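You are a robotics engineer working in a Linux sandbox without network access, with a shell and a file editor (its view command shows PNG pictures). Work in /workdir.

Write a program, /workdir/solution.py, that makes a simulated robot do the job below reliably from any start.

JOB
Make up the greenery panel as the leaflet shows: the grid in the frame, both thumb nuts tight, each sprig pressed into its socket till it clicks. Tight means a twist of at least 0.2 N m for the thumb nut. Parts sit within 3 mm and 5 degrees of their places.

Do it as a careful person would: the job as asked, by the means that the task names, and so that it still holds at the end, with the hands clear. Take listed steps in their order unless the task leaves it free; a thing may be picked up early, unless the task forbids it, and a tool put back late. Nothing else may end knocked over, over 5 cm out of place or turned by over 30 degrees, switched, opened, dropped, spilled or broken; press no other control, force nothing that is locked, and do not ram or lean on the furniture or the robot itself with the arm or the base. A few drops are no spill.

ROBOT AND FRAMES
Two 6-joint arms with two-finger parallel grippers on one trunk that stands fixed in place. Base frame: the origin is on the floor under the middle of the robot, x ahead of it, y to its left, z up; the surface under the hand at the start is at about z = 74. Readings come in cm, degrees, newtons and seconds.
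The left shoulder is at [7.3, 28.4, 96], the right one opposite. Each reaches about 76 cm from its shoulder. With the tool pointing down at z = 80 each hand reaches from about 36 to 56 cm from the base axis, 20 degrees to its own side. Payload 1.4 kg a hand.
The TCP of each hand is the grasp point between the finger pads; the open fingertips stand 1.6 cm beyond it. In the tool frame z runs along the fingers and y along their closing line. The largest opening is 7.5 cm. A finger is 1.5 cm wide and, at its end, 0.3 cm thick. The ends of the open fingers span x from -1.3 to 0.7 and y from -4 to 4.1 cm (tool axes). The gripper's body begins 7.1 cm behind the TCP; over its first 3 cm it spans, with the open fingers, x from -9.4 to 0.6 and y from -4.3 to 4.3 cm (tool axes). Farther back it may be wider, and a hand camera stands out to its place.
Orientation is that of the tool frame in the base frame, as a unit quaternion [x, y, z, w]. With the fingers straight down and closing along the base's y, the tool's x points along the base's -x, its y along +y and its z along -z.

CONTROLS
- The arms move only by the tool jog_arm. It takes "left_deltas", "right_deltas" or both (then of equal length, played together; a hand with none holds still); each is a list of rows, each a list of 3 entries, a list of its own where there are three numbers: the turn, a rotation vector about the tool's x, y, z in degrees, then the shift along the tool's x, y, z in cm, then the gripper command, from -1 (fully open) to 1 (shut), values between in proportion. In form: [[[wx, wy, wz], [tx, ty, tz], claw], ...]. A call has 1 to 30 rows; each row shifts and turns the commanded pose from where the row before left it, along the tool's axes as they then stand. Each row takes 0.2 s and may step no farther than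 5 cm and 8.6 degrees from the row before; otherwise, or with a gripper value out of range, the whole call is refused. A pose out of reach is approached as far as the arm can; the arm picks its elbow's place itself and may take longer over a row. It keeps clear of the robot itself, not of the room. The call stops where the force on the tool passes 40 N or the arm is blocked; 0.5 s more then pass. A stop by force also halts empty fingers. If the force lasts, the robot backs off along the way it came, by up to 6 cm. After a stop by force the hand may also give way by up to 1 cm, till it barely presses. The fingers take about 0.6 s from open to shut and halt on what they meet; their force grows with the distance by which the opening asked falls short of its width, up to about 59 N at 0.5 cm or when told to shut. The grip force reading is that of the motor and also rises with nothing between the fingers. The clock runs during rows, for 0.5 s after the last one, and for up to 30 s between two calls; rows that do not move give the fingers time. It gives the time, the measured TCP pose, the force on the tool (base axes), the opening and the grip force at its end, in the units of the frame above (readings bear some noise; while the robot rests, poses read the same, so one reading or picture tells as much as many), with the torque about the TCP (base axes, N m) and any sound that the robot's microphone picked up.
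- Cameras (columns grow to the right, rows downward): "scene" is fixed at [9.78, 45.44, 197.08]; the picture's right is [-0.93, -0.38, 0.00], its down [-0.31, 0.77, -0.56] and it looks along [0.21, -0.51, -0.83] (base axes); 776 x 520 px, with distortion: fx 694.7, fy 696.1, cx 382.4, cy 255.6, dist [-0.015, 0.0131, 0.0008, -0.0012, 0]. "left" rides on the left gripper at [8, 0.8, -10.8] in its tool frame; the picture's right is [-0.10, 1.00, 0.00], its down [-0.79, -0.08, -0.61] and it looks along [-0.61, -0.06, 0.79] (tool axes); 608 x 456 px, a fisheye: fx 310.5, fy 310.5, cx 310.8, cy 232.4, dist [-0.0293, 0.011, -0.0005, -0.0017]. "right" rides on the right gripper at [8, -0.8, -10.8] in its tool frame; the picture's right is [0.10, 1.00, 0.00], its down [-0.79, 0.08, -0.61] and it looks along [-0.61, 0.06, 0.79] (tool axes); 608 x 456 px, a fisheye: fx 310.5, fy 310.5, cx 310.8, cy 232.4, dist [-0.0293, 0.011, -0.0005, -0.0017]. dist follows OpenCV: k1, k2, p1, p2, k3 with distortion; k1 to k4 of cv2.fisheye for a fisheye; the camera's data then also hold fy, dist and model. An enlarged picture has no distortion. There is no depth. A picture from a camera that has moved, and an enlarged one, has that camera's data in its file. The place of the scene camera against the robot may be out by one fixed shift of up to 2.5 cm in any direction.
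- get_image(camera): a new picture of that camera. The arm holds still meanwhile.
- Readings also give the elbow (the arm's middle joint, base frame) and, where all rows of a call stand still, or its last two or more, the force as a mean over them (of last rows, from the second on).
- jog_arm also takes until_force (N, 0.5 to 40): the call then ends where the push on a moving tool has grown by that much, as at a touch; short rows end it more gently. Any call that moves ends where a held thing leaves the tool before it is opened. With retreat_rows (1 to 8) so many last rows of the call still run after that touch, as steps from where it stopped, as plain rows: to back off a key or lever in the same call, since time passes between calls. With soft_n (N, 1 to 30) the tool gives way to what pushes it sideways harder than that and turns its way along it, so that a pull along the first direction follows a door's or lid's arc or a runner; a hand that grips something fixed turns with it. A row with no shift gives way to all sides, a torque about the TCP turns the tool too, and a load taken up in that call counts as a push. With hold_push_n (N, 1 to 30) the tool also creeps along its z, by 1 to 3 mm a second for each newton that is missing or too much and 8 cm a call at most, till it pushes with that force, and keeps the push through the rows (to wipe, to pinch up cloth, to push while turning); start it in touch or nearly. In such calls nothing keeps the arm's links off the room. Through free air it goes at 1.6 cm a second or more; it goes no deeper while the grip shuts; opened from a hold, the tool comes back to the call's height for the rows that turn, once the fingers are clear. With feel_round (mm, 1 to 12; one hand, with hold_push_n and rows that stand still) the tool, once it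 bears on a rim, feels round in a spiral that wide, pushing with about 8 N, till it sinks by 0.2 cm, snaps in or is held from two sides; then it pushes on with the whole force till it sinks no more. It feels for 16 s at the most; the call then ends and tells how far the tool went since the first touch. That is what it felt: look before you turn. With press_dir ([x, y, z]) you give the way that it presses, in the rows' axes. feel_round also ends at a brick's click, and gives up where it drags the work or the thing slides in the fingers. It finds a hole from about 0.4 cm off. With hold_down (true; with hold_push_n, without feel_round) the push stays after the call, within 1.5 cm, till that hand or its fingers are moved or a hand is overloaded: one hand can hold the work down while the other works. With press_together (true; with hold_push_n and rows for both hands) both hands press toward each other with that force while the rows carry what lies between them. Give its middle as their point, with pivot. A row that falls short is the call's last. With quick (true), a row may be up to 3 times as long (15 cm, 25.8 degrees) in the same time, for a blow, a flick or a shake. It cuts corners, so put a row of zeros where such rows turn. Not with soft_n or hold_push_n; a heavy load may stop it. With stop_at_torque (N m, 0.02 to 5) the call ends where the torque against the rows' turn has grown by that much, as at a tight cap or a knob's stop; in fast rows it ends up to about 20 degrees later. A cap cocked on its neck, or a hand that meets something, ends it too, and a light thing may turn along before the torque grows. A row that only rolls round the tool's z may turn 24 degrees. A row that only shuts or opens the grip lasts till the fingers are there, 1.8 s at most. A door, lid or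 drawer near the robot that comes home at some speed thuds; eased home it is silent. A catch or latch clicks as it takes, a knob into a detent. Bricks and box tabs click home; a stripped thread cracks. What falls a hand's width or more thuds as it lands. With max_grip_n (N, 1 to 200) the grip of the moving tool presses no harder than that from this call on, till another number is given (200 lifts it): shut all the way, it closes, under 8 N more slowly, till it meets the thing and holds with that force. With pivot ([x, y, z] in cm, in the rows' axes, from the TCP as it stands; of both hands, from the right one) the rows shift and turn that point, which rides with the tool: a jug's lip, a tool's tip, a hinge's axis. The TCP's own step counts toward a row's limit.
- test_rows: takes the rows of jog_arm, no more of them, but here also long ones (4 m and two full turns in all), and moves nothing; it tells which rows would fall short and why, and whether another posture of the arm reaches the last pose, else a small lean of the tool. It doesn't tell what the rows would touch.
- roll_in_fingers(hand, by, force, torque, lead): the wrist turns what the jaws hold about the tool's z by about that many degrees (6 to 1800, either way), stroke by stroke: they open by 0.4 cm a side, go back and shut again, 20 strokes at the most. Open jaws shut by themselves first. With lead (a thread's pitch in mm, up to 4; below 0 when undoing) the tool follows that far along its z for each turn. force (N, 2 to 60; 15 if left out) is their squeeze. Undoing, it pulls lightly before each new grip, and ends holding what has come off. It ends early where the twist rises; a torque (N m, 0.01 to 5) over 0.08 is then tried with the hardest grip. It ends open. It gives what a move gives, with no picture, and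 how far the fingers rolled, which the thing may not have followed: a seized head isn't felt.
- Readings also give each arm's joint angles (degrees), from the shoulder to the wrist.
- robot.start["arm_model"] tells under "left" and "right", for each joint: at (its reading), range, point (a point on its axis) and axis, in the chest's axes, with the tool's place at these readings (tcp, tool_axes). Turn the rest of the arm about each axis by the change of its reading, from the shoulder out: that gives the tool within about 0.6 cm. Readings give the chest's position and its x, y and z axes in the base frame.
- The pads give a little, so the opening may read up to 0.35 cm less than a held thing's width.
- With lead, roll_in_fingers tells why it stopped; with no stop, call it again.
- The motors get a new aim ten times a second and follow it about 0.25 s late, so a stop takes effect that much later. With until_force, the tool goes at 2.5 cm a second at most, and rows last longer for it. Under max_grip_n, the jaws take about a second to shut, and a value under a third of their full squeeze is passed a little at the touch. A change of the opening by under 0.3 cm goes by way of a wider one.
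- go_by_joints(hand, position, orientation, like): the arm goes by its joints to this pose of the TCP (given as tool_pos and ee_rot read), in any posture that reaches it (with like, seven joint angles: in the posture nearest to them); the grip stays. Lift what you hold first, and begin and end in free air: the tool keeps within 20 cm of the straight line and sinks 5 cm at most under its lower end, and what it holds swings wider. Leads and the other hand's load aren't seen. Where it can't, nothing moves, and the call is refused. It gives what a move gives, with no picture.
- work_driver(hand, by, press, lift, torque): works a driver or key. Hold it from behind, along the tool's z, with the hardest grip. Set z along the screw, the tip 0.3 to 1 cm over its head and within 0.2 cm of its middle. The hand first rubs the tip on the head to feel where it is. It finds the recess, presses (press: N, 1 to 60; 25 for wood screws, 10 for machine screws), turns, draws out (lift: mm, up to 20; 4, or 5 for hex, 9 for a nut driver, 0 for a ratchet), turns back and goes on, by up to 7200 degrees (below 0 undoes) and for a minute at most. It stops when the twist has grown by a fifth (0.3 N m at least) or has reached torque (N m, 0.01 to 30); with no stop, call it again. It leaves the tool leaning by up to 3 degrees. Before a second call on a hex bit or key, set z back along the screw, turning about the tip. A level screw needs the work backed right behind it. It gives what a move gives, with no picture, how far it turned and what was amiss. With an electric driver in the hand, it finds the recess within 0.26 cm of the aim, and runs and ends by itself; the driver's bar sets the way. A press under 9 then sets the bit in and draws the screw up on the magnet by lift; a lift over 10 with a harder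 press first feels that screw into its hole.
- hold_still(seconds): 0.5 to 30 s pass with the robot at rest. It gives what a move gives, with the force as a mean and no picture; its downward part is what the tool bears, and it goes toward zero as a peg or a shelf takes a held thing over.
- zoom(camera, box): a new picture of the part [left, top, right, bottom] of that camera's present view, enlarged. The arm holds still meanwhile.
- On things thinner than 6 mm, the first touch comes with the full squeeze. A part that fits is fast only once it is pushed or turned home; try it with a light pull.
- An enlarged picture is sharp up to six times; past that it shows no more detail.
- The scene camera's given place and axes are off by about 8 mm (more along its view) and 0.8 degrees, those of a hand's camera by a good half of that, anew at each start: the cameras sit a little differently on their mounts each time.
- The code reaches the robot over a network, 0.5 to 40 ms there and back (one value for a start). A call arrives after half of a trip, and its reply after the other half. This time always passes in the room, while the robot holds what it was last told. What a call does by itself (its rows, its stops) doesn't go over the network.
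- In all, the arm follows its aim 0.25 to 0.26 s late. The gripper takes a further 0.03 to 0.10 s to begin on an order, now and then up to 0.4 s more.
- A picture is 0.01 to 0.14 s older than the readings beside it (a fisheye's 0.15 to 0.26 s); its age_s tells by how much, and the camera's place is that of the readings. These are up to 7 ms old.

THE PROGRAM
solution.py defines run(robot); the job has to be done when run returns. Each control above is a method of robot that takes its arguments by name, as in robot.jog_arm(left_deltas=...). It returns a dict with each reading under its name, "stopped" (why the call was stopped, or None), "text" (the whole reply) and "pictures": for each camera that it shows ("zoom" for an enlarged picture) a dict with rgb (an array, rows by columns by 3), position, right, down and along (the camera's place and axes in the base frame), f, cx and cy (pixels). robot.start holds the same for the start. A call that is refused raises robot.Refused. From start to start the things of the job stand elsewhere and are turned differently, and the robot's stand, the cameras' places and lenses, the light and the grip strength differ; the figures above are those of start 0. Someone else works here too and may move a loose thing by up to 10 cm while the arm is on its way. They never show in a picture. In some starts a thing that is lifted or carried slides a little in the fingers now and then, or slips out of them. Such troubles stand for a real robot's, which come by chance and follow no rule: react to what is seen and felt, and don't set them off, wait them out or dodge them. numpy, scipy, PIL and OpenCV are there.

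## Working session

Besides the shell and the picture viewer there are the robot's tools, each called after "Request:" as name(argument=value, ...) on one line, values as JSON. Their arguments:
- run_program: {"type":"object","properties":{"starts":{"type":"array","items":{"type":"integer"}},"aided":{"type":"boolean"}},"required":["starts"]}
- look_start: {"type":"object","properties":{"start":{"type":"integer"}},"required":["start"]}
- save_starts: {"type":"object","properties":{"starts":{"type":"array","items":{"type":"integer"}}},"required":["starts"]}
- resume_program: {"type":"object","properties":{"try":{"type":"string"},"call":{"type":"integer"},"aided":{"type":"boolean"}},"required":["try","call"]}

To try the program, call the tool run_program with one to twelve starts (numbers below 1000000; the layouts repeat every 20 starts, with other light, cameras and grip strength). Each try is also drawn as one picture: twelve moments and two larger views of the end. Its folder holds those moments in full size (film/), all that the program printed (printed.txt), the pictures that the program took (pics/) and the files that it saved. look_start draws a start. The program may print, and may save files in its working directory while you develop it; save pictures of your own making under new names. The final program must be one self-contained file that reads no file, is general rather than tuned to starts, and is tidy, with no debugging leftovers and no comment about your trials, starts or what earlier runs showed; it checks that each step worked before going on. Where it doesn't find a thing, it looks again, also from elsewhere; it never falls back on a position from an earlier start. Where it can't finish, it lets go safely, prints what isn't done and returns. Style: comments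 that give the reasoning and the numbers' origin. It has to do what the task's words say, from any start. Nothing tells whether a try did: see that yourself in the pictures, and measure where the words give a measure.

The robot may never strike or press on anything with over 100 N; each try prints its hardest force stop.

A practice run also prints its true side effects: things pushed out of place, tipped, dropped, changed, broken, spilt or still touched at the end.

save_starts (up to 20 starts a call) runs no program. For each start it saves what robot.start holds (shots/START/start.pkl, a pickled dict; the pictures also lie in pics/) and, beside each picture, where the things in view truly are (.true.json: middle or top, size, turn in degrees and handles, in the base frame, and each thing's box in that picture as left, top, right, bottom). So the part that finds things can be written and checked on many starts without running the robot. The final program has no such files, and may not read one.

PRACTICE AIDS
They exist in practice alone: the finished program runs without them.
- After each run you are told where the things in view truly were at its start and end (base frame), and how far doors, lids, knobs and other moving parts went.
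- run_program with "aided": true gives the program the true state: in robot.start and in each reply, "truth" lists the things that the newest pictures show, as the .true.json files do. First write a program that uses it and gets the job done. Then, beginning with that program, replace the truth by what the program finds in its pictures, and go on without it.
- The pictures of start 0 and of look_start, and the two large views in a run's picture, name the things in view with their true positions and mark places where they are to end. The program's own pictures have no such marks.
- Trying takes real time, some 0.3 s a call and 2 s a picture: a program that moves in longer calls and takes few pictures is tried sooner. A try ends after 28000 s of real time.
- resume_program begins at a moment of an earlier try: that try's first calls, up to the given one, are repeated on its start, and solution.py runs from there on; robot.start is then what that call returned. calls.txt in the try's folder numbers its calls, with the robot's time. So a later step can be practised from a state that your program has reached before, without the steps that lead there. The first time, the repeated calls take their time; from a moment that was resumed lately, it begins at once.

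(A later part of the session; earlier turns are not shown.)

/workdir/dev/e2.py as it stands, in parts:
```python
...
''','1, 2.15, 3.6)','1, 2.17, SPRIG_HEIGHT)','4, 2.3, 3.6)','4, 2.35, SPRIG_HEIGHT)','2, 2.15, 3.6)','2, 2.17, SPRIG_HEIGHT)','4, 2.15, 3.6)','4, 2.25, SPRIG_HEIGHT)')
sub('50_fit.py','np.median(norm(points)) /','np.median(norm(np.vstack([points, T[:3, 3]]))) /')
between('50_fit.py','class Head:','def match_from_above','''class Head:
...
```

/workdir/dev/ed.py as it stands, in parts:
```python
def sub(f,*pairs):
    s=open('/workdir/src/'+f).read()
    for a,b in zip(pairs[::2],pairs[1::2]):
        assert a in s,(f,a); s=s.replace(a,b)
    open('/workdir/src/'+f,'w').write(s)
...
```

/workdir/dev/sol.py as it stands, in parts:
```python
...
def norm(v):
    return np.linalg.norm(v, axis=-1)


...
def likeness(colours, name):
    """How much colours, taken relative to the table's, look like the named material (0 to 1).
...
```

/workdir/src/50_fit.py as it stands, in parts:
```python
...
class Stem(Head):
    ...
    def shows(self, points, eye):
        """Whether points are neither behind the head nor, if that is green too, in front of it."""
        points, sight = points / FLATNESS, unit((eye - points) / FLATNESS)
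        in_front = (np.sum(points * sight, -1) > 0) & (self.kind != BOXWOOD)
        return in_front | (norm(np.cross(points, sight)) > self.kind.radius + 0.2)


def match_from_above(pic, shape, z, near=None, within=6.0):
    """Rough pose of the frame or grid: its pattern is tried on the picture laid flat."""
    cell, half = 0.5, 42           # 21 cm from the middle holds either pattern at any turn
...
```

```bash
cd /workdir; cat src/85_handle.py
```

```text
# ---------------------------------------------------------------------------
# Handling nuts and sprigs
# ---------------------------------------------------------------------------

# How each is handled: where its head's middle lies in the tool frame, the jaws' opening before
# the grip, how far the hand hovers from it, the tilts at which it lies still on the table, and
# the hand's leans for fitting it. Only from 20 degrees on does the camera see a sprig's stem.
Manner = namedtuple("Manner", "hold opening hover rests leans best_lean")
NUT_MANNER = Manner(np.array([0.05, 0, 0.85]), 3.6, 2.5, (0, 90), range(-36, 50, 12), 12)
SPRIG_MANNER = Manner(np.array([-0.3, 0, 0.3]), 5.6, 4.5, (56, 90, 136), range(20, 70, 8), 28)
SQUEEZE = 40                       # N; neither part is harmed, and a ball turns less in a firm grip
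REGRIP = 7                         # the cost of laying a thing down and taking it again

# A way to take a thing; grip is the hand's pose in the thing's frame.
Plan = namedtuple("Plan", "cost arm thing grip")


def manner(kind):
    return NUT_MANNER if kind == NUT else SPRIG_MANNER


def grips(kind, leans, sides):
    """Hand poses round a thing in its own frame, a row of all headings for each lean and sideways tilt."""
    lean, side, heading = lattice(leans, [0] if kind == NUT else sides, HEADINGS).T.reshape(3, -1, len(HEADINGS))
    R = about(2, heading) @ about(0, side) @ hand_axes(0, lean)
    return pose(R, -R @ manner(kind).hold)


def lean_of(poses):
    return atan2d(-poses[..., 2, 0], -poses[..., 2, 2])


def awkwardness(kind, poses):
    """A cost for hand poses on an upright thing that stray from the best lean or tilt sideways."""
    return np.abs(lean_of(poses) - manner(kind).best_lean) / 16 + 5 * np.abs(poses[..., 2, 1])


def backed(T, distance):
    """Tool poses drawn back as steeply upward as the fingers can slide past what lies between them."""
    return shift(distance * unit(UP - T[..., 2:3, 1] * T[..., :3, 1])) @ T


def resting_height(kind, tilt):
    """How high the head's middle is when a thing at this tilt touches the table."""
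    if kind == NUT:
        return np.maximum(0.6 * np.abs(cosd(tilt)) + kind.radius * sind(tilt), kind.height * cosd(tilt))
    return np.maximum(WHITE.radius, kind.height * cosd(tilt) + STEM_RADIUS * sind(tilt))


class Handler(Cell):
    held = in_hand = None          # the nut or sprig in the busy hand, and its pose in the tool frame

    # -- Finding ------------------------------------------------------------

    def recognise(self, pics, thing, within, least=LIKELY):
        """Put a thing where the pictures show one of its kind that no other accounts for."""
        others = [other.centre for other in self.things if other is not thing]
        found = [(score - 0.02 * min(norm(place - thing.centre), 8), place)
                 for score, place in find_heads(pics, thing.kind, np.maximum(thing.centre[:2] - within, WORK_LOW),
                                                np.minimum(thing.centre[:2] + within, WORK_HIGH))
                 if score > least and all(norm(place - other) > 2.8 for other in others)]
        if found:
            thing.centre = max(found, key=lambda candidate: candidate[0])[1]
        return bool(found)

    def search(self, thing):
        if not self.recognise(self.look_round(), thing, np.inf):
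            raise Trouble(f"a {thing.kind.name} is nowhere to be seen")
        return thing

    def locate(self, arm, thing):
        """Measure a loose thing's place and axis in close views; False if it was elsewhere."""
        expected = thing.centre
        arm.set_gap(FULL_GAP)
        views = ((pic, arm.zoom(expected, 6)) for pic in self.views(arm, expected, 19, 4, (0, 15, 30, 45)))
        first = list(itertools.islice(views, 2))
        pics, zooms = [view[0] for view in first], [view[1] for view in first]
        if not self.recognise(pics, thing, 13):
            self.search(thing)
            return False
        for other in self.things:      # someone may have moved a neighbour, by up to 10 cm
            if not other.fitted and 0 < norm(other.centre - thing.centre) < 16:
                if head_scores(pics, other.kind, other.centre[None])[0] < 0.2:
                    self.recognise(pics, other, 11, CERTAIN)
        if norm((thing.centre - expected)[:2]) > 2.2:
            log('MOVED', expected, thing.centre)
            return False
        if thing.kind == NUT:
            fit = self.measure_nut(zooms, thing.centre)
        else:
            fit = self.measure_sprig(zooms, thing.kind, thing.centre)
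            if fit.T[2, 2] < cosd(10):     # a fallen one's stem has to be seen from several sides
                fit = self.measure_sprig(zooms + [view[1] for view in views], thing.kind, fit.T[:3, 3])
        thing.centre, thing.axis = fit.T[:3, 3], UP if fit.T[2, 2] > cosd(10) else fit.T[:3, 2]
        log('located', thing.kind.name, thing.centre, thing.axis, fit.support)
        return fit.support > 0.35

    @staticmethod
    def measure_nut(zooms, centre):
        axes = [UP, -UP, *(about(2, HEADINGS[::3]) @ [1, 0, 0])]
        return max((fit_near(zooms, Nut, pose(swing(UP, axis), centre), (10, 0), 1, 1, (1.0, 0.6, 0.3, 0.2))
                    for axis in axes), key=lambda fit: fit.support + 0.1 * fit.T[2, 2])

    @staticmethod
    def measure_sprig(zooms, kind, centre):
        head = fit_near(zooms, Head(kind), shift(centre), (0, 0), 1, 1, (1.2, 0.8, 0.6))
        centre = head.T[:3, 3]
        scores = stem_scores(zooms, kind, centre) + 0.05 * DIRECTIONS[:, 2]
        log('stem', scores[0], scores.max(), DIRECTIONS[scores.argmax()])
        scores[0] = max(scores[0], 0) + 0.35      # most stand upright, and the holder hides the stem
        scores[centre[2] - kind.height * DIRECTIONS[:, 2] < TABLE - 0.8] = -np.inf
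        axis = DIRECTIONS[scores.argmax()]
        if axis[2] > cosd(10):
            return head
        head = fit_near(zooms, Head(kind), pose(swing(UP, axis), centre), (0, 0), 1, 1, (0.8, 0.6))
        stem = fit_stem(zooms, kind, head.T[:3, 3], scores)
        log('stem fit', stem.count, stem.support, stem.T[:3, 2], stem.x[3:])
        return stem if stem.support > 0.4 and stem.count > 30 else head

    # -- Choosing a grip ----------------------------------------------------

    def grip_cost(self, arm, poses, thing):
        """The cost of hand poses on a thing, with the way to and from them."""
        how = manner(thing.kind)
        return np.maximum(*(self.cost(arm, backed(poses, d), how.opening, thing) for d in (0, how.hover / 2)))

    def fitting_cost(self, arm, poses, thing, foot):
        """The cost of hand poses that hold a thing with its foot on a stud or socket."""
        sunk, leans = raised(poses, 0 if thing.kind == NUT else -STEM_LENGTH), manner(thing.kind).leans
        beyond = np.abs(lean_of(poses) - np.clip(lean_of(poses), leans[0] - 4, leans[-1] + 4))
        return self.grip_cost(arm, sunk, thing) + 6 * self.hidden(arm, poses, foot) + awkwardness(thing.kind, poses) + beyond

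    def plan(self, thing, foot):
        """The best way to take a thing whose foot is to go to a point.

        Where no grip suits both ends, one is chosen from which it can be laid down more handily.
        """
        how, goal, plans = manner(thing.kind), shift(foot + thing.kind.height * UP), []
        G = grips(thing.kind, how.leans, np.arange(-45, 50, 15))
        for arm in self.arms:
            cost = self.grip_cost(arm, thing.T @ G, thing) + self.hidden(arm, thing.T @ G, thing.centre)
            able = np.isfinite(cost.min(1))
            if able.any():
                cost[able] += self.fitting_cost(arm, goal @ G[able], thing, foot).min(1)[:, None]
                plans.append(Plan(cost.min(), arm, thing, G.reshape(-1, 4, 4)[cost.argmin()]))
        G = grips(thing.kind, np.arange(-150, 210, 12), (-30, -15, 0, 15, 30))
        for arm in self.arms if all(plan.cost > REGRIP for plan in plans) else ():
            cost = self.grip_cost(arm, thing.T @ G, thing) + awkwardness(thing.kind, G) / 4 + REGRIP
            plans.append(Plan(cost.min(), arm, thing, G.reshape(-1, 4, 4)[cost.argmin()]))
        return min(plans, key=lambda plan: (plan.cost + (plan.arm is not self.busy),
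                                            norm(thing.centre - shoulder(plan.arm.hand))))

    # -- Taking, carrying and laying down -----------------------------------

    def fetch(self, kind, foot):
        """End with a thing of this kind in a hand that can bring its foot to the point."""
        loose = [thing for thing in self.things if thing.kind == kind and not thing.fitted]
        if not loose:
            loose = [self.search(Thing(kind, foot))]
            self.things += loose
        plan = min((self.plan(thing, foot) for thing in loose), key=lambda plan: plan.cost)
        for _ in range(5):
            self.pick_up(plan, foot)
            if self.fitting_pose(foot)[0] < 12:
                return
            self.lay_down()
            plan = self.plan(plan.thing, foot)
        raise Trouble(f"no good grip on a {kind.name} was found")

    def pick_up(self, plan, foot):
        thing = plan.thing
        for _ in range(8):
            arm = plan.arm
            self.study(arm)
            found = self.locate(arm, thing)
            plan = self.plan(thing, foot)
            log('plan', plan.cost, plan.arm.hand, -plan.grip[2, :3])
            if found and np.isinf(plan.cost):
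                raise Trouble(f"a {thing.kind.name} is out of reach")
            neighbour = found and self.in_the_way(plan)
            if neighbour:
                log('ASIDE', neighbour.kind.name, neighbour.centre)
                self.pick_up(self.plan(neighbour, foot), foot)
                self.lay_down()
            elif found and plan.arm is arm and self.take(plan):
                self.inspect()
                return
        raise Trouble(f"a {thing.kind.name} could not be gripped")

    def in_the_way(self, plan):
        """A standing sprig that the hand or a lower thing would brush: toppled, it may roll off the table."""
        thing = plan.thing
        hand = apply(thing.T @ plan.grip, hand_points(plan.arm.hand, manner(thing.kind).opening)[0])
        for other in self.things:
            if not other.fitted and other.kind != NUT and other.centre[2] > max(thing.centre[2] + 0.8, TABLE + 3):
                gaps = [norm(centre - other.centre) - radius - 0.4 for centre, radius in thing.balls()]
                if min(*gaps, norm(hand - other.centre).min()) < other.kind.radius + 0.3:
                    return other
        return None

    def take(self, plan):
        """Grip a thing and lift it; False if it is no longer where it was seen."""
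        arm, thing, how = plan.arm, plan.thing, manner(plan.thing.kind)
        shape, reaches = (Nut, (0.6, 0.3, 0.2)) if thing.kind == NUT else (Head(thing.kind), (0.9, 0.6, 0.5))
        arm.set_gap(how.opening)
        self.travel(arm, backed(thing.T @ plan.grip, how.hover))
        for _ in range(2):         # a look from just above it, and one when it is between the fingers
            fit = fit_near([arm.zoom(thing.centre, 4.5)], shape, thing.T, (0, 0), 0.25, 0.15, reaches)
            log('take', fit.support, fit.x[3:])
            thing.centre = fit.T[:3, 3]
            T = thing.T @ plan.grip
            T = raised(T, max(0, TABLE + 0.2 - apply(T, hand_points(arm.hand, how.opening)[0])[:, 2].min()))
            if fit.support < 0.35 or not arm.settle(T):
                arm.move(backed(T, how.hover))
                return False
        arm.shut(SQUEEZE)
        log('gap', arm.gap, apply(inv(arm.T), thing.centre))
        if arm.gap < 1.3 * thing.kind.radius:
            self.release(arm, how)
            return False
        self.things.remove(thing)
        self.held, self.in_hand = thing, inv(arm.T) @ thing.T
        self.in_hand[1, 3] = 0     # the jaws centre it
        arm.move_by(3 * UP, 0.7)
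        return True

    def release(self, arm, how):
        """Open the jaws and draw the hand back; what it held is noted where it is left."""
        if self.held:
            T = arm.T @ self.in_hand
            self.held.centre, self.held.axis = T[:3, 3], T[:3, 2]
            self.things.append(self.held)
            self.held = None
        arm.set_gap(how.opening)
        arm.move(backed(arm.T, how.hover))

    def check_grip(self):
        if self.busy.gap < 1.3 * self.held.kind.radius:
            raise Trouble(f"a {self.held.kind.name} slipped out of the fingers")

    def inspect(self):
        """Measure how the held thing lies in the hand, as it may have slid; gives the picture."""
        self.check_grip()
        arm, kind, T = self.busy, self.held.kind, self.busy.T
        pic = arm.zoom(apply(T @ self.in_hand, -1.4 * UP), kind.radius + 2.3)

        def fit_in_hand(shape, spread, reaches, turn=0):
            H = pose(about(1, turn) @ self.in_hand[:3, :3], self.in_hand[:3, 3])
            fit = Fit([pic], shape, lambda x: T @ pose(rot([*x[:2], 0]) @ H[:3, :3], H[:3, 3] + x[2:]), spread, reaches)
            log(' inhand', fit.count, fit.support, fit.x)
            return fit

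        if kind == NUT:
            fit = fit_in_hand(Nut, [1, 6, 0.2, 0.1, 0.2], (0.6, 0.3, 0.2, 0.12))
            others = (fit_in_hand(Nut, [1, 12, 0.4, 0.1, 0.4], (1.2, 0.6, 0.3, 0.2, 0.12), turn)
                      for turn in range(-45, 50, 15))
        else:
            head = fit_in_hand(Head(kind), [0, 0, 0.3, 0.01, 0.3], (0.9, 0.6, 0.5))
            if head.support > 0.3:
                self.in_hand = inv(T) @ head.T
            fit = fit_near([pic], Stem(kind), T @ self.in_hand, (4, 0), 0.08, 0.08, (0.4, 0.25, 0.15, 0.1))
            log(' instem', fit.count, fit.support, fit.x)
            centre = apply(T, self.in_hand[:3, 3])
            others = (fit_stem([pic], kind, centre, stem_scores([pic], kind, centre) + 0.1 * DIRECTIONS @ axis)
                      for axis in [fit.T[:3, 2]])
        if fit.support < 0.6:      # it is not as it seemed: look for it all round
            other = max(others, key=lambda other: other.support)
            log(' OTHER', other.count, other.support, angle_between(other.T[:3, 2], fit.T[:3, 2]))
            if other.support > fit.support + 0.1 and other.count > fit.count:
                fit = other
        if fit.support > 0.4 and fit.count >= 12:
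            self.in_hand = inv(T) @ fit.T
        return pic

    def upright(self, R, foot):
        """The hand pose nearest to the axes R that stands the held thing upright on a point."""
        R = swing(R @ self.in_hand[:3, 2], UP) @ R
        return pose(R, foot - R @ apply(self.in_hand, -self.held.kind.height * UP))

    def fitting_pose(self, foot):
        """The cheapest hand pose that stands the held thing on a stud or socket, after its cost."""
        poses = pose(about(2, HEADINGS), foot) @ self.upright(self.busy.T[:3, :3], ZERO)
        cost = self.fitting_cost(self.busy, poses, self.held, foot) - self.reach(self.busy, poses) / 50
        return cost.min(), poses[cost.argmin()]

    def carry(self, goal):
        kind = self.held.kind
        self.travel(self.busy, goal, apply(self.in_hand, [-kind.height * UP, *kind.radius * DIRECTIONS[::100]]))
        self.check_grip()

    def mate(self, target, find, depth):
        """Bring the held thing's foot onto a stud or into a socket, till it has sunk by depth.

        That needs it within 0.2 cm, so find(picture, target) measures the target in the same
        picture as the thing. Gives the target as last measured.
        """
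        arm = self.busy
        self.carry(raised(self.fitting_pose(target)[1], 0.9))
        for attempt in range(6):
            zoom = self.inspect()
            target = find(zoom, target)
            if attempt:
                # It bears on the rim, which tells how far along the line of sight its foot is.
                foot = apply(arm.T @ self.in_hand, -self.held.kind.height * UP)
                if abs(foot[2] - target[2]) < 0.5:
                    self.in_hand[:3, 3] += (zoom.on_plane(zoom.project(foot), target[2] - 0.05) - foot) @ arm.T[:3, :3]
                log(' RIM', foot - target, apply(arm.T @ self.in_hand, -self.held.kind.height * UP) - target)
                arm.move_by(0.8 * UP)
            T = self.upright(arm.T[:3, :3], target)
            arm.settle(raised(T, 0.55))
            arm.ease_down(raised(T, -0.65), 6)
            log(' sunk', (arm.T - T)[:3, 3], arm.value('wrist_force'))
            self.check_grip()
            if T[2, 3] - arm.T[2, 3] > depth:
                return target
        raise Trouble(f"the {self.held.kind.name} does not go into place")

    def free_spots(self, arm):
        """Places on the table with room all round that are handy for the arm, 4 cm or more apart."""
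        spots, space = self.room.cells[::4, ::4].reshape(-1, 3), self.room.elbow_room[::4, ::4].ravel()
        for other in self.things:
            space = np.minimum(space, norm(spots[:, :2] - other.centre[:2]) - other.kind.radius)
        merit = (np.minimum(space, 8) - np.maximum(np.abs(norm((spots - shoulder(arm.hand))[:, :2]) - 38) - 8, 0) / 3
                 - norm(spots - self.grid.T[:3, 3]) / 30)
        for _ in range(5):
            best = merit.argmax()
            yield spots[best], space[best]
            merit[norm(spots - spots[best]) < 3.9] = -np.inf

    def lay_down(self):
        """Lay the held thing on a free part of the table, so that it is easy to take again.

        A sprig that rests on its stem can only roll round the tip, within 6.5 cm of that.
        """
        arm, thing, how = self.busy, self.held, manner(self.held.kind)
        on_panel = raised(self.grid.T, STUD_TOP + thing.kind.height) @ grips(thing.kind, [28], [0])
        handicaps = {taker: min(self.cost(taker, on_panel, how.opening).min(), 3) for taker in self.arms}
        turns, options = about(2, HEADINGS[::2]), []
        for (spot, space), tilt in itertools.product(self.free_spots(arm), how.rests):
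            overhang = thing.kind.height * sind(tilt) if tilt < 90 else 0
            lying = pose(turns, spot) @ pose(about(1, tilt), [overhang, 0, resting_height(thing.kind, tilt)])
            poses = lying[:, None] @ pose(turns, ZERO) @ inv(self.in_hand)
            next_grips = lying @ grips(thing.kind, [max(28, tilt - 40)], [0])[0, len(HEADINGS) // 2]
            again = np.min([self.grip_cost(taker, next_grips, thing) + more for taker, more in handicaps.items()], 0)
            cost = (self.grip_cost(arm, poses, thing) + tilt / 10 + 3 * np.abs(poses[..., 2, 1])
                    + np.minimum(again, 8)[:, None] + 2 * max(7 - space, 0))
            options.append((cost.min(), poses.reshape(-1, 4, 4)[cost.argmin()]))
        cost, T = min(options, key=lambda option: option[0])
        log('lay', cost, (T @ self.in_hand)[:3, 3], (T @ self.in_hand)[:3, 2])
        if np.isinf(cost):
            raise Trouble(f"there is no place to lay the {thing.kind.name} down")
        self.carry(raised(T, 0.8))
        arm.ease_down(raised(T, -0.7), 4)
        for play in (0.6, 2.6):        # the barely opened fingers first stop any rolling
            arm.set_gap(2 * thing.kind.radius + play)
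        self.release(arm, how._replace(opening=arm.gap))
```

```bash
cd /workdir; cat dev/hooks.py dev/build.sh dev/lg.sh dev/t8.py dev/w.py dev/ed.py; python3 dev/lay.py
```

```text
# ---- development hooks (never part of the final file)
import pickle as _pickle
np.set_printoptions(precision=2, suppress=True, linewidth=190)
def log(*a):
    with open('log.txt', 'a') as f: print(*[round(float(x), 2) if isinstance(x, (float, np.floating)) else x for x in a], file=f)
class _P(_pickle.Pickler):
    def persistent_id(s, o):
        if isinstance(o, Picture):
            for k in ('smooth', 'colours', 'clear'): o.__dict__.pop(k, None)
            o.masks = {}
        if isinstance(o, type) and globals().get(o.__name__) is o and o.__module__ == __name__: return 'class ' + o.__name__
        if isinstance(o, Room) and not s.room: return 'room'
        return 'robot' if o is s.robot and o is not None else None
def dump(o, f, robot=None, room=False):
    with open(f, 'wb') as fh: p = _P(fh); p.robot = robot; p.room = room; p.dump(o)
def undump(f, robot=None):
    import os
    u = _pickle.Unpickler(open(f, 'rb'))
    u.persistent_load = lambda i: robot if i == 'robot' else undump(os.path.dirname(f) + '/room.pkl') if i == 'room' else globals()[i[6:]]
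    return u.load()
_count = [0]; _last = [0]; STEP_CALLS = 260
class Abort(BaseException): pass
class Counting:
    def __init__(s, r): s._r = r; s.start = r.start; s.Refused = r.Refused
    def __getattr__(s, n):
        f = getattr(s._r, n)
        def g(**k):
            _count[0] += 1
            if _count[0] - _last[0] > STEP_CALLS: log('ABORT'); raise Abort
            r = f(**k)
            if r.get('stopped') and 'as was asked' not in r['stopped'] and 'amount asked' not in r['stopped']: log('  STOP', _count[0], r['stopped'][:150])
            for l in r['text'].splitlines():
                if l.startswith('heard') and 'snap' not in l or 'out of reach' in l: log('  NOTE', _count[0], l[:220])
            return r
        return g
def checkpoint(job, left):
    import os
    if not os.path.exists('room.pkl'): dump(job.room, 'room.pkl', room=True)
    _last[0] = _count[0]
    dump((job, left, _count[0]), f'cp{left}.pkl', job.robot); log('checkpoint', left, 'call', _count[0])
def _wrap(name):
    f = getattr(Arm, name)
    def g(arm, *a):
        import os, copy
        p = f(arm, *a); os.makedirs('p', exist_ok=True)
        q = copy.copy(p); q.rgb = cv2.imencode('.jpg', p.rgb[:, :, ::-1], [1, 97, cv2.IMWRITE_JPEG_SAMPLING_FACTOR, cv2.IMWRITE_JPEG_SAMPLING_FACTOR_444])[1]; q.arm = copy.copy(arm); q.arm.lens = q.arm.reply = None
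        J = _job[0]
        dump((q, a, J.in_hand, J.held, J.things, J.grid, J.frame), f'p/{_count[0]}.pkl', arm.robot); log(f'  #{_count[0]}', name)
        return p
    setattr(Arm, name, g)
_job = [None]
_wrap('look'); _wrap('zoom')
RESUME = None
def run(robot):
    robot = Counting(robot)
    if RESUME:
        job, left, _count[0] = undump(RESUME, robot)
        for arm in job.arms: arm.read(robot.start)
        every = Job.steps
        Job.steps = lambda s: list(every(s))[-left:][:LIMIT]
    else:
        job = Job(robot); every = Job.steps
        Job.steps = lambda s: [x for x in every(s) if not any(k in x[0] for k in SKIP)]
    _job[0] = job
    _last[0] = _count[0]
    try: job.do()
    except Abort: print('aborted')
    except Exception:
        import traceback; log(traceback.format_exc()); raise
LIMIT = None; SKIP = ()
def log_path(job, arm, path):
    c = job.clearance(arm, path, arm.gap).min()
    if c < 0.8: log('PATHCLEAR', _count[0], c)
def log_heads(pics):
    for kind in (NUT, *PLANTING): log('heads', kind.name, np.array([s for s, _ in find_heads(pics, kind)[:kind.count + 2]]))
def only(table):
    import os
    s = int(os.getcwd().split('start')[-1]) % 20
    def plant_at(job, kind, xy):
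        if not hasattr(job, 'picked'): job.picked = {}
        t = job.picked.setdefault(xy, min((t for t in job.things if t.kind == kind and not t.fitted), key=lambda t: norm(t.centre[:2] - xy)))
        old = Job.plan
        Job.plan = lambda j, thing, *a: old(j, thing, *a) if thing is t or thing.kind != kind else Plan(np.inf, None, thing, None)
        try: job.plant(kind)
        finally: Job.plan = old
    def steps(job):
        yield "finding the parts", job.survey
        yield "the grid in the frame", job.seat_grid
        for kind, *xy in table[s]: yield kind.name, partial(plant_at, job, kind, tuple(xy))
    Job.steps = steps
FALLEN = {0: [(YELLOW, 28, -68), (PURPLE, 41, -46)], 3: [(PURPLE, 38, -47)], 7: [(YELLOW, 71, -33)], 8: [(WHITE, 33, -31)], 10: [(YELLOW, 51, -26)],
          11: [(BOXWOOD, 39, -46)], 14: [(PURPLE, 52, -27), (YELLOW, 74, -34)], 16: [(WHITE, 36, -19)], 19: [(YELLOW, 40, -2), (WHITE, 74, 13), (BOXWOOD, 73, -2)], 9: [(YELLOW, 25, -28)]}
#!/bin/bash
# build.sh [extra python line]: development build
cd /workdir; cat src/*.py dev/hooks.py > dev/sol.py; cp dev/sol.py solution.py; echo "$1" >> solution.py; python3 -m pyflakes solution.py 2>/dev/null
python3 -c "import ast;ast.parse(open('/workdir/solution.py').read())"
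#!/bin/bash
# lg.sh run start [from-pattern]: compact log
f=$(printf "/workdir/runs/%03d_start%s/log.txt" $1 $2)
awk '/^  #/{sub(/ +#/,"");sub(/ look/,"L");sub(/ zoom/,"Z");p=p" #"$0;next}{print $0 p;p=""}' $f | tr -s ' '
from exp import *
sol.log=print
job,left,_=undump(rd((22,28))+'/cp1.pkl')
for run in ((22,28),(22,20)):
    for kind,c,a,z in locs(run):
        t=time.time(); f=job.measure_sprig([shot(run,n) for n in z[-2:]],kind,c); print('->',run,z,a,f.T[:3,2],round(time.time()-t,1))
ims=[]
for run,ns in (((22,28),(122,171,200,230,261)),((22,20),(125,156,189,192,220,256)),((22,23),(138,142,177)),((22,27),(142,167))):
    for n in ns:
        p=shot(run,n); job.busy=p.arm; p.arm.zoom=lambda *a:p; job.held=p.held; p.held.kind=KINDS[p.held.kind.name]; job.in_hand=p.H; print(run,n); job.inspect()
        print('   lean',lean_of(inv(p.H)).round(),lean_of(inv(job.in_hand)).round())
        T=p.arm.T@job.in_hand; ims.append(over(over(lab(p),p,Stem(p.held.kind),T),p,Head(p.held.kind),T))
mont(ims,'/workdir/view/a.png',6,320)
# w.py run start cols width n...: pictures, with the held thing's predicted outline
from exp import *
a=list(map(int,sys.argv[1:])); ims=[]
for n in a[4:]:
    p=shot(a[:2],n); im=lab(p)
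    if p.held: over(im,p,Nut if p.held.kind==NUT else Stem,p.arm.T@p.H)
    ims.append(im)
mont(ims,'/workdir/view/a.png',a[2],a[3])
def sub(f,*pairs):
    s=open('/workdir/src/'+f).read()
    for a,b in zip(pairs[::2],pairs[1::2]):
        assert a in s,(f,a); s=s.replace(a,b)
    open('/workdir/src/'+f,'w').write(s)
def between(f,a,b,new):
    s=open('/workdir/src/'+f).read(); i=s.index(a); j=s.index(b,i) if b else len(s)
    open('/workdir/src/'+f,'w').write(s[:i]+new+s[j:])
== 0 cam [  9.78  45.44 197.08] L [27.24, -1.82, 95.8] R [15.87, -53.9, 97.97] [-0.02, -0.0, 96.01]
box(19,-61,76.7) box(22,-36,76.7) box(43,-56,77.1) box(53,-43,76.7) lat(34,8,74.9 y166) pur(41,-46,76.0 T48) pur(55,-61,76.7) HOLD(35,-53,74.8 y-90) thu(46,-8,75.0) thu(53,-20,75.0) whi(18,-51,76.7) yel(23,-24,76.7) yel(28,-68,76.8 T140) yel(43,-64,76.7) yel(55,-52,76.7)
== 1 cam [ -17.83 -120.05  212.46] L [27.41, -1.46, 95.78] R [28.71, -37.7, 100.06] [-0.0, 0.0, 96.01]
box(27,-51,77.1) box(34,-58,76.7) box(56,-43,76.7) box(58,-58,76.7) lat(37,7,74.9 y-143) pur(36,-43,76.8 T38) pur(49,-59,76.7) HOLD(40,-48,74.8 y-90) thu(21,-46,75.0) thu(57,-31,75.0) wal(44,-23,75.3 y-90) whi(26,-20,76.7) yel(27,-45,77.1) yel(27,-28,76.7) yel(43,-51,77.1) yel(65,-46,76.7)
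== 2 cam [ -30.02 -143.05  181.54] L [27.06, -4.47, 95.8] R [29.64, -44.99, 95.75] [-0.0, 0.0, 96.0]
box(27,-51,77.1) box(35,-58,76.7) box(58,-38,76.7) box(60,-53,76.7) lat(48,14,74.9 y4) pur(25,-59,76.7) pur(48,-59,76.7) HOLD(40,-48,74.8 y-90) thu(26,-17,75.0) thu(27,-30,75.0) whi(36,-42,76.7) yel(22,-45,76.7) yel(24,-37,76.7) yel(31,-24,76.7) yel(58,-46,76.7)
== 3 cam [ -46.43 -127.9   191.86] L [27.09, -3.11, 95.83] R [18.61, -62.97, 95.79] [0.01, -0.01, 95.98]
box(29,-62,76.7) box(30,-40,76.7) box(30,-28,76.7) box(44,-65,76.7) lat(48,7,74.9 y1) pur(38,-47,76.2 T91) pur(38,-63,76.7) HOLD(45,-53,74.8 y-90) thu(29,-34,75.0) thu(40,-10,75.0) whi(35,-21,76.7) yel(31,-47,76.7) yel(42,-56,77.1) yel(62,-63,76.7) yel(70,-55,76.7)
== 4 cam [-26.76  50.64 182.54] L [27.31, -0.44, 95.8] R [27.5, -34.19, 100.21] [-0.0, -0.0, 96.01]
box(32,-36,77.1) box(35,-45,76.7) box(48,-36,77.1) box(48,-30,77.1) lat(48,20,74.9 y-2) pur(43,-30,77.1) pur(46,-44,76.7) HOLD(40,-33,74.8 y-90) thu(28,4,75.0) thu(29,-15,75.0) wal(44,-8,75.3 y-90) whi(24,-23,76.7) yel(24,-38,76.7) yel(32,-26,76.7) yel(38,-36,77.1) yel(57,-36,76.7)
== 5 cam [  -6.64 -133.22  193.88] L [27.24, -1.44, 95.81] R [28.3, -34.89, 100.76] [-0.02, 0.01, 96.0]
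box(24,-30,76.7) box(32,-41,77.1) box(45,-32,76.7) box(62,-45,76.7) lat(41,16,74.9 y-1) pur(28,-20,76.7) pur(32,-35,77.1) HOLD(40,-38,74.8 y-90) thu(24,4,75.0) thu(26,-12,75.0) wal(44,-13,75.3 y-90) whi(38,-35,77.1) yel(27,-50,76.7) yel(34,-50,76.7) yel(43,-44,76.7) yel(56,-36,76.7)
== 6 cam [-22.13  51.57 174.87] L [27.25, -3.58, 95.79] R [18.75, -62.74, 95.73] [0.01, -0.01, 96.0]
box(23,-56,76.7) box(32,-49,77.1) box(48,-42,77.1) box(62,-55,76.7) lat(33,10,74.9 y77) pur(32,-42,77.1) pur(43,-42,77.1) thu(28,-11,75.0) thu(31,-34,75.0) whi(32,-56,76.7) yel(25,-35,76.7) yel(30,-24,76.7) yel(39,-58,76.7) yel(52,-54,76.7)
== 7 cam [ 11.5   52.23 189.48] L [27.2, -2.21, 95.79] R [30.44, -38.08, 95.79] [-0.0, -0.0, 95.99]
box(44,-45,76.7) box(52,-43,76.7) box(52,-27,76.7) box(53,-36,77.1) lat(47,22,74.9 y-4) pur(30,-42,76.7) pur(71,-39,76.7) HOLD(45,-33,74.8 y-90) thu(32,3,75.0) thu(63,-11,75.0) whi(37,-44,76.7) yel(32,-30,77.1) yel(33,-22,76.7) yel(48,-36,77.1) yel(71,-33,76.7 T135)
== 8 cam [  3.03 -75.31 150.4 ] L [27.23, -2.61, 95.78] R [30.31, -34.59, 95.74] [0.0, 0.01, 96.01]
box(29,-51,76.7) box(36,-52,76.7) box(61,-55,76.7) box(63,-24,76.7) lat(48,14,74.9 y156) pur(44,-55,76.7) pur(48,-40,77.1) HOLD(45,-43,74.8 y-90) thu(28,-7,75.0) thu(32,-16,75.0) wal(49,-18,75.3 y-90) whi(33,-31,76.8 T136) yel(26,-42,76.7) yel(30,-28,76.7) yel(53,-55,76.7) yel(65,-43,76.7)
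== 9 cam [  5.52 -69.07 188.42] L [27.38, 1.88, 95.77] R [26.85, -28.9, 101.98] [-0.01, -0.0, 96.0]
box(23,-39,76.7) box(32,-31,77.1) box(33,-38,76.7) box(51,-34,76.7) lat(39,24,74.9 y7) pur(34,-22,76.7) pur(46,-22,76.7) HOLD(40,-28,74.8 y-90) thu(24,-4,75.0) thu(31,-10,75.0) wal(44,-3,75.3 y-90) whi(42,-39,76.7) yel(25,-28,76.6 T22) yel(43,-31,77.1) yel(54,-25,77.1) yel(66,-25,76.7)
== 10 cam [-30.82 -82.32 219.27] L [27.14, -2.85, 95.85] R [27.84, -27.98, 95.75] [0.01, 0.0, 96.02]
box(28,-31,76.7) box(37,-36,77.1) box(53,-36,77.1) box(65,-34,76.7) lat(44,23,74.9 y128) pur(32,-23,76.7) pur(55,-44,76.7) HOLD(45,-33,74.8 y-90) thu(31,1,75.0) thu(36,-14,75.0) wal(49,-8,75.3 y-90) whi(42,-30,77.1) yel(42,-36,77.1) yel(43,-45,76.7) yel(51,-26,76.0 T48) yel(59,-30,77.1)
== 11 cam [  18.02 -104.24  138.9 ] L [27.02, -4.65, 95.81] R [15.9, -53.89, 99.73] [0.0, 0.01, 96.01]
box(32,-59,76.7) box(39,-46,76.2 T90) box(47,-64,76.7) box(53,-56,77.1) lat(46,4,74.9 y134) pur(30,-28,76.7) pur(62,-67,76.7) thu(25,-14,75.0) thu(63,-43,75.0) wal(49,-28,75.3 y-90) whi(54,-65,76.7) yel(32,-41,76.7) yel(33,-20,76.7) yel(42,-56,77.1) yel(65,-57,76.7)
== 12 cam [  7.59 -86.82 154.84] L [27.25, -2.11, 95.83] R [28.61, -34.01, 100.28] [-0.0, -0.01, 96.01]
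box(34,-42,76.7) box(44,-63,76.7) box(64,-43,76.7) box(68,-55,76.7) lat(42,9,74.9 y-29) pur(30,-21,76.7) pur(66,-64,76.7) HOLD(45,-53,74.8 y-90) thu(36,-22,75.0) thu(42,-10,75.0) wal(49,-28,75.3 y-90) whi(63,-33,76.7) yel(26,-40,76.7) yel(29,-55,76.7) yel(33,-64,76.7) yel(51,-66,76.7)
== 13 cam [-22.84  49.5  177.99] L [27.23, -0.82, 95.8] R [15.81, -53.83, 99.48] [-0.0, 0.0, 95.97]
box(26,-23,76.7) box(32,-51,77.1) box(56,-44,76.7) box(58,-33,76.7) lat(48,8,74.9 y-5) pur(30,-42,76.7) pur(37,-58,76.7) HOLD(40,-48,74.8 y-90) thu(29,-31,75.0) thu(30,-7,75.0) whi(39,-42,76.7) yel(28,-59,76.7) yel(38,-51,77.1) yel(55,-61,76.7) yel(55,-54,76.7)
== 14 cam [  7.81  77.18 113.48] L [27.42, 0.36, 95.81] R [22.39, -60.92, 95.72] [0.01, -0.01, 95.98]
box(32,-36,77.1) box(53,-45,76.7) box(60,-27,76.7) box(61,-42,76.7) lat(46,26,74.9 y-106) pur(39,-27,76.7) pur(52,-27,75.7 T57) thu(30,2,75.0) thu(35,8,75.0) whi(31,-45,76.7) yel(28,-23,76.7) yel(44,-45,76.7) yel(44,-39,76.7) yel(74,-34,76.7)
== 15 cam [ 15.74  26.88 164.35] L [26.95, -4.78, 95.78] R [18.68, -62.48, 95.81] [-0.01, 0.0, 96.0]
box(21,-38,76.7) box(22,-56,77.1) box(34,-62,76.7) box(62,-50,76.7) lat(42,7,74.9 y-88) pur(27,-50,77.1) pur(38,-50,77.1) HOLD(35,-53,74.8 y-90) thu(24,-32,75.0) thu(39,-9,75.0) whi(21,-63,76.7) yel(18,-48,76.7) yel(24,-21,76.7) yel(40,-65,76.7) yel(60,-58,76.7)
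== 16 cam [ 12.96  22.98 184.7 ] L [26.93, 4.32, 98.36] R [27.9, -57.34, 95.82] [0.01, -0.01, 96.01]
box(37,-30,77.1) box(44,-37,76.7) box(54,-31,77.1) box(54,-24,77.1) lat(53,33,74.9 y76) pur(43,-24,77.1) pur(63,-7,76.7) thu(31,-14,75.0) thu(32,13,75.0) whi(36,-19,76.8 T136) yel(36,-38,76.7) yel(53,-39,76.7) yel(59,-24,77.1) yel(68,-34,76.7)
== 17 cam [ 17.45 -67.27 155.29] L [27.4, -1.2, 95.79] R [26.28, -33.48, 95.73] [0.01, 0.01, 96.02]
box(25,-47,76.7) box(48,-41,77.1) box(48,-35,77.1) box(65,-40,76.7) lat(41,22,74.9 y-13) pur(56,-33,76.7) pur(58,-40,76.7) HOLD(40,-38,74.8 y-90) thu(29,-6,75.0) thu(58,-1,75.0) wal(44,-13,75.3 y-90) whi(40,-31,76.7) yel(25,-31,76.7) yel(28,-21,76.7) yel(34,-47,76.7) yel(52,-49,76.7)
== 18 cam [-36.83  91.13 199.29] L [27.2, -2.15, 95.85] R [15.79, -54.35, 98.24] [0.01, 0.01, 96.01]
box(27,-51,77.1) box(37,-42,76.7) box(48,-45,77.1) box(61,-58,76.7) lat(41,12,74.9 y137) pur(30,-31,76.7) pur(34,-59,76.7) thu(24,-27,75.0) thu(29,-9,75.0) wal(44,-23,75.3 y-90) whi(23,-58,76.7) yel(27,-39,76.7) yel(29,-20,76.7) yel(47,-59,76.7) yel(56,-47,76.7)
== 19 cam [ 37.79 -60.22 163.41] L [33.55, 21.05, 97.96] R [28.02, -43.36, 98.08] [-0.01, -0.0, 96.0]
box(42,-16,76.7) box(52,-14,77.1) box(67,-8,76.7) box(73,-2,76.7) lat(22,49,74.9 y40) pur(32,-0,76.7) pur(55,-1,77.1) thu(24,4,75.0) thu(56,-18,75.0) wal(40,15,75.3 y-45) whi(74,13,76.7) yel(36,-11,76.7) yel(40,-2,76.7 T180) yel(60,-6,77.1) yel(61,-14,76.7)
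```

```bash
cd /workdir/dev; cat > e3.py <<'E'
from ed import *
sub('50_fit.py','''        return in_front | (norm(np.cross(points, sight)) > self.kind.radius + 0.2)
''','''        return in_front | (norm(np.cross(points, sight)) > self.kind.radius + 0.2)

    def contrast(self, points, inner, outer):
        return likeness(inner, "stem") * (1 - likeness(outer, "stem"))
''')
E
python3 e3.py; sed -i 's/else Stem,/else Stem(KINDS[p.held.kind.name]),/' w.py; cd ..; dev/build.sh "only(FALLEN); STEP_CALLS=200"; cd dev; cat exp.py; python3 t8.py
```

```text
from util import *
def survey(robot):
    arms={h:Arm(robot,h) for h in SIDE}; pics={h:[] for h in SIDE}
    for h,a in arms.items():
        s=SIDE[h]
        st=[(50,22,96,-20,0),(45,36,104,25,25),(20,36,104,-30,20),(0,22,96,25,0),(-15,37,104,20,28),(-40,34,104,-10,15),(-35,22,96,-15,0)]
        for az,r,z,hd,ln in st:
            a.follow(a.sweep(a.T,a.station(s*az,r,z,s*hd,ln)),4.5,8.5); a.jog([(ZERO,ZERO)]); pics[h].append(a.look())
    return arms,pics
def strip(o):
    if isinstance(o,Picture):
        for k in ('smooth','colours','clear'): o.__dict__.pop(k,None)
        o.masks={}
class P(pickle.Pickler):
    def persistent_id(s,o):
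        strip(o)
        return 'robot' if o is s.robot and o is not None else None
def save(o,f,robot=None):
    with open(f,'wb') as fh: p=P(fh); p.robot=robot; p.dump(o)
def restore(f,robot=None):
    u=pickle.Unpickler(open(f,'rb')); u.persistent_load=lambda i:robot; return u.load()
def say(arm,tag=''):
    r=arm.reply; h=arm.hand
    extra=[l for l in r['text'].split('\n') if not l.startswith(('left_','right_','chest','time_s'))]
    print(tag,'t',r['time_s'],'p',arm.T[:3,3],'F',r.get(h+'_mean force',r[h+'_wrist_force']),'M',r[h+'_moment'],'gap',arm.gap,r[h+'_grasp_force'],'|',' '.join(extra)[:420])
def d6(T): return np.r_[rotvec(T[:3,:3]),T[:3,3]]
def job1(robot):
    J=restore('/workdir/runs/007_start1/job.pkl',robot); J2,D=restore('/workdir/runs/009_start1/d.pkl')
    for a in J.arms: a.errors.values=np.r_[a.errors.values,0,0,0]
    arm=J.arms[1]; J.grid=Panel(Grid,J.frame.T,74.9)
    for e in D['panel']: e[0].arm=arm; J.sight(e[0],J.grid)
    J.calibration.solve()
    K={k.name:k for k in (NUT,*PLANTING)}
    for t in J.things: t.kind=K[t.kind.name]
    return J,arm
import glob as _g
def rd(run): return _g.glob(f'/workdir/runs/{run[0]:03d}_start{run[1]}')[0]
def shot(run,n):
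    q,a,H,held,things,grid,frame=undump(f'{rd(run)}/p/{n}.pkl'); q.rgb=cv2.imdecode(q.rgb,1)[:,:,::-1].copy()
    q.args,q.H,q.held,q.things,q.grid,q.frame,q.n=a,H,held,things,grid,frame,n; return q
def lab(p,im=None):
    im=show(p) if im is None else im; cv2.putText(im,str(p.n),(6,26),0,.9,(0,255,255),2); return im
def over(im,p,shape,T,col=(0,0,255),r=1.5): return dots(im,p.project(apply(T,shape.outline(apply(inv(T),p.T[:3,3]))[:,0])),col,r)
import re
def logs(run): return open(rd(run)+'/log.txt').read()
KINDS={k.name:k for k in (NUT,*PLANTING)}
def vec(s): return np.array(s.split(),float)
def locs(run):
    """(kind, centre, axis, zoom numbers) for each 'located' line"""
    out=[];z=[]
    for l in logs(run).splitlines():
        m=re.match(r'  #(\d+) zoom',l)
        if m: z.append(int(m[1])); continue
        m=re.match(r'located (\w+ \w+) \[(.*?)\] \[(.*?)\]',l)
        if m: out.append((KINDS[m[1]],vec(m[2]),unit(vec(m[3])),z))
        if not l.startswith(('  #','stem','PATH')): z=[]
    return out
stem -0.15000000298023225 0.9419860580113723 [ 0.74 -0.07 -0.67]
stem fit 83 0.8137254901960784 [ 0.7  -0.09 -0.71] [-0.06  0.01  0.01]
-> (22, 28) [107, 112] [ 0.74 -0.07 -0.67] [ 0.7  -0.09 -0.71] 0.2
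stem -0.23753092885017396 0.969851174905075 [0.54 0.82 0.17]
stem fit 64 0.6530612244897959 [0.53 0.85 0.04] [-0.02  0.03 -0.07]
-> (22, 28) [133, 137] [0.56 0.82 0.1 ] [0.53 0.85 0.04] 0.2
stem -0.25000001192092897 0.8982550311253394 [ 0.5   0.87 -0.03]
stem fit 83 0.8469387755102041 [0.53 0.85 0.  ] [-0.    0.   -0.03]
-> (22, 28) [156, 160] [0.5  0.87 0.03] [0.53 0.85 0.  ] 0.2
stem -0.45 0.5092591566379311 [-0.71 -0.55  0.44]
stem fit 48 0.9411764705882353 [-0.65 -0.53  0.55] [ 0.06  0.01 -0.03]
-> (22, 28) [183, 188] [-0.78 -0.58  0.24] [-0.65 -0.53  0.55] 0.2
stem -0.45 0.5359669900169326 [-0.41 -0.56  0.72]
stem fit 45 0.9574468085106383 [-0.54 -0.68  0.49] [ 0.03 -0.03 -0.02]
-> (22, 28) [211, 216] [-0.53 -0.64  0.56] [-0.54 -0.68  0.49] 0.2
stem -0.45 0.5383022221559489 [-0.3  -0.57  0.77]
stem fit 45 0.9574468085106383 [-0.29 -0.6   0.74] [ 0.03 -0.04  0.02]
-> (22, 28) [241, 246] [-0.35 -0.6   0.72] [-0.29 -0.6   0.74] 0.2
stem -0.05000000149011612 0.9509026018148458 [-0.1   0.63 -0.77]
stem fit 76 0.7450980392156863 [-0.14  0.6  -0.79] [-0.04 -0.06  0.09]
-> (22, 20) [112, 116] [-0.12  0.58 -0.81] [-0.14  0.6  -0.79] 0.2
stem -0.45 0.6667111027405586 [-0.5   0.87 -0.03]
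stem fit 62 0.775 [-0.5   0.87  0.01] [0.07 0.01 0.11]
-> (22, 20) [137, 141] [-0.51  0.84 -0.17] [-0.5   0.87  0.01] 0.2
stem -0.45 0.7872706817222155 [0.64 0.46 0.62]
stem fit 52 0.7222222222222222 [0.71 0.43 0.56] [0.01 0.04 0.03]
-> (22, 20) [175, 179] [0.69 0.46 0.56] [0.71 0.43 0.56] 0.2
stem -0.05000000149011612 0.5334565303179429 [-0.35  0.65  0.67]
stem fit 39 0.9512195121951219 [-0.41  0.72  0.56] [-0.01  0.06  0.  ]
-> (22, 20) [204, 208] [-0.45  0.78  0.44] [-0.41  0.72  0.56] 0.2
stem -0.25000001192092897 0.49647678758980374 [-0.26  0.46  0.85]
stem fit 25 0.5813953488372093 [-0.15  0.61  0.78] [0.03 0.01 0.02]
-> (22, 20) [242, 246] [-0.25  0.53  0.81] [-0.26  0.46  0.85] 0.2
(22, 28) 122
 inhand 54 0.5934065934065934 [ 0.    0.   -0.11  0.   -0.14]
 instem 25 0.6944444444444444 [ 0.26  1.61  0.    0.01  0.06 -0.01]
   lean 126.0 127.0
(22, 28) 171
 inhand 53 0.9137931034482759 [0.   0.   0.01 0.   0.04]
 instem 49 1.0 [-0.94  1.77  0.   -0.05 -0.08  0.02]
   lean 52.0 53.0
(22, 28) 200
 inhand 49 0.8448275862068966 [ 0.    0.   -0.03  0.   -0.04]
 instem 14 0.2857142857142857 [ 1.04  1.79  0.   -0.01  0.01 -0.01]
 OTHER 41 1.0 17.284349577494353
   lean 52.0 34.0
(22, 28) 230
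 inhand 53 0.9464285714285714 [ 0.    0.   -0.07 -0.   -0.05]
 instem 30 0.6122448979591837 [ 2.03  0.2   0.    0.02  0.04 -0.01]
   lean 52.0 53.0
(22, 28) 261
 inhand 52 0.9122807017543859 [ 0.    0.   -0.15  0.   -0.11]
 instem 30 0.6122448979591837 [-0.73  3.99  0.   -0.04 -0.03  0.03]
   lean 52.0 50.0
(22, 20) 125
 inhand 37 0.6065573770491803 [0.   0.   0.15 0.   0.07]
 instem 7 0.22580645161290322 [ 1.12 -0.01  0.    0.   -0.   -0.01]
 OTHER 0 0.0 14.859142527892816
   lean -102.0 -102.0
(22, 20) 156
 inhand 42 0.6461538461538462 [ 0.    0.   -0.11 -0.   -0.07]
 instem 50 0.9090909090909091 [ 3.27  0.91  0.    0.08 -0.15 -0.02]
   lean 78.0 75.0
(22, 20) 189
 inhand 28 0.5714285714285714 [ 0.    0.   -0.12 -0.   -0.12]
 instem 45 1.0 [-0.41  0.79  0.   -0.06 -0.02 -0.02]
   lean 44.0 45.0
(22, 20) 192
 inhand 18 0.36 [ 0.    0.   -0.01 -0.   -0.01]
 instem 13 0.2653061224489796 [-0.04 -0.95  0.    0.01 -0.    0.01]
 OTHER 21 0.4666666666666667 11.050090431856773
   lean 56.0 44.0
(22, 20) 220
 inhand 25 0.4166666666666667 [ 0.    0.   -0.08  0.   -0.11]
 instem 7 0.21212121212121213 [ 0.05  0.49  0.   -0.   -0.   -0.  ]
 OTHER 19 0.9047619047619048 7.539397526149667
   lean 28.0 20.0
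(22, 20) 256
 inhand 59 0.855072463768116 [ 0.    0.   -0.23  0.   -0.17]
 instem 0 0.0 [0. 0. 0. 0. 0. 0.]
 OTHER 44 0.9361702127659575 19.919199272948376
   lean 28.0 45.0
(22, 23) 138
 inhand 53 0.7910447761194029 [0.   0.   0.02 0.   0.01]
 instem 46 0.9787234042553191 [ 0.23  2.    0.   -0.06 -0.06 -0.02]
   lean 60.0 58.0
(22, 23) 142
 inhand 46 0.7076923076923077 [0.   0.   0.04 0.   0.01]
 instem 34 0.723404255319149 [-0.61  1.05  0.    0.03  0.01  0.02]
   lean 62.0 62.0
(22, 23) 177
 inhand 70 0.9333333333333333 [ 0.    0.   -0.02  0.   -0.08]
 instem 28 0.9032258064516129 [ 0.35  3.9   0.   -0.06 -0.01  0.01]
   lean 28.0 24.0
(22, 27) 142
 inhand 41 0.5616438356164384 [ 0.    0.    0.08 -0.    0.04]
 instem 0 0.0 [0. 0. 0. 0. 0. 0.]
 OTHER 0 0.0 3.9069505440506362
   lean -90.0 -90.0
(22, 27) 167
 inhand 34 0.53125 [ 0.    0.   -0.05  0.   -0.1 ]
 instem 27 0.7297297297297297 [-3.38  1.06  0.    0.01 -0.04 -0.01]
   lean 28.0 30.0
```

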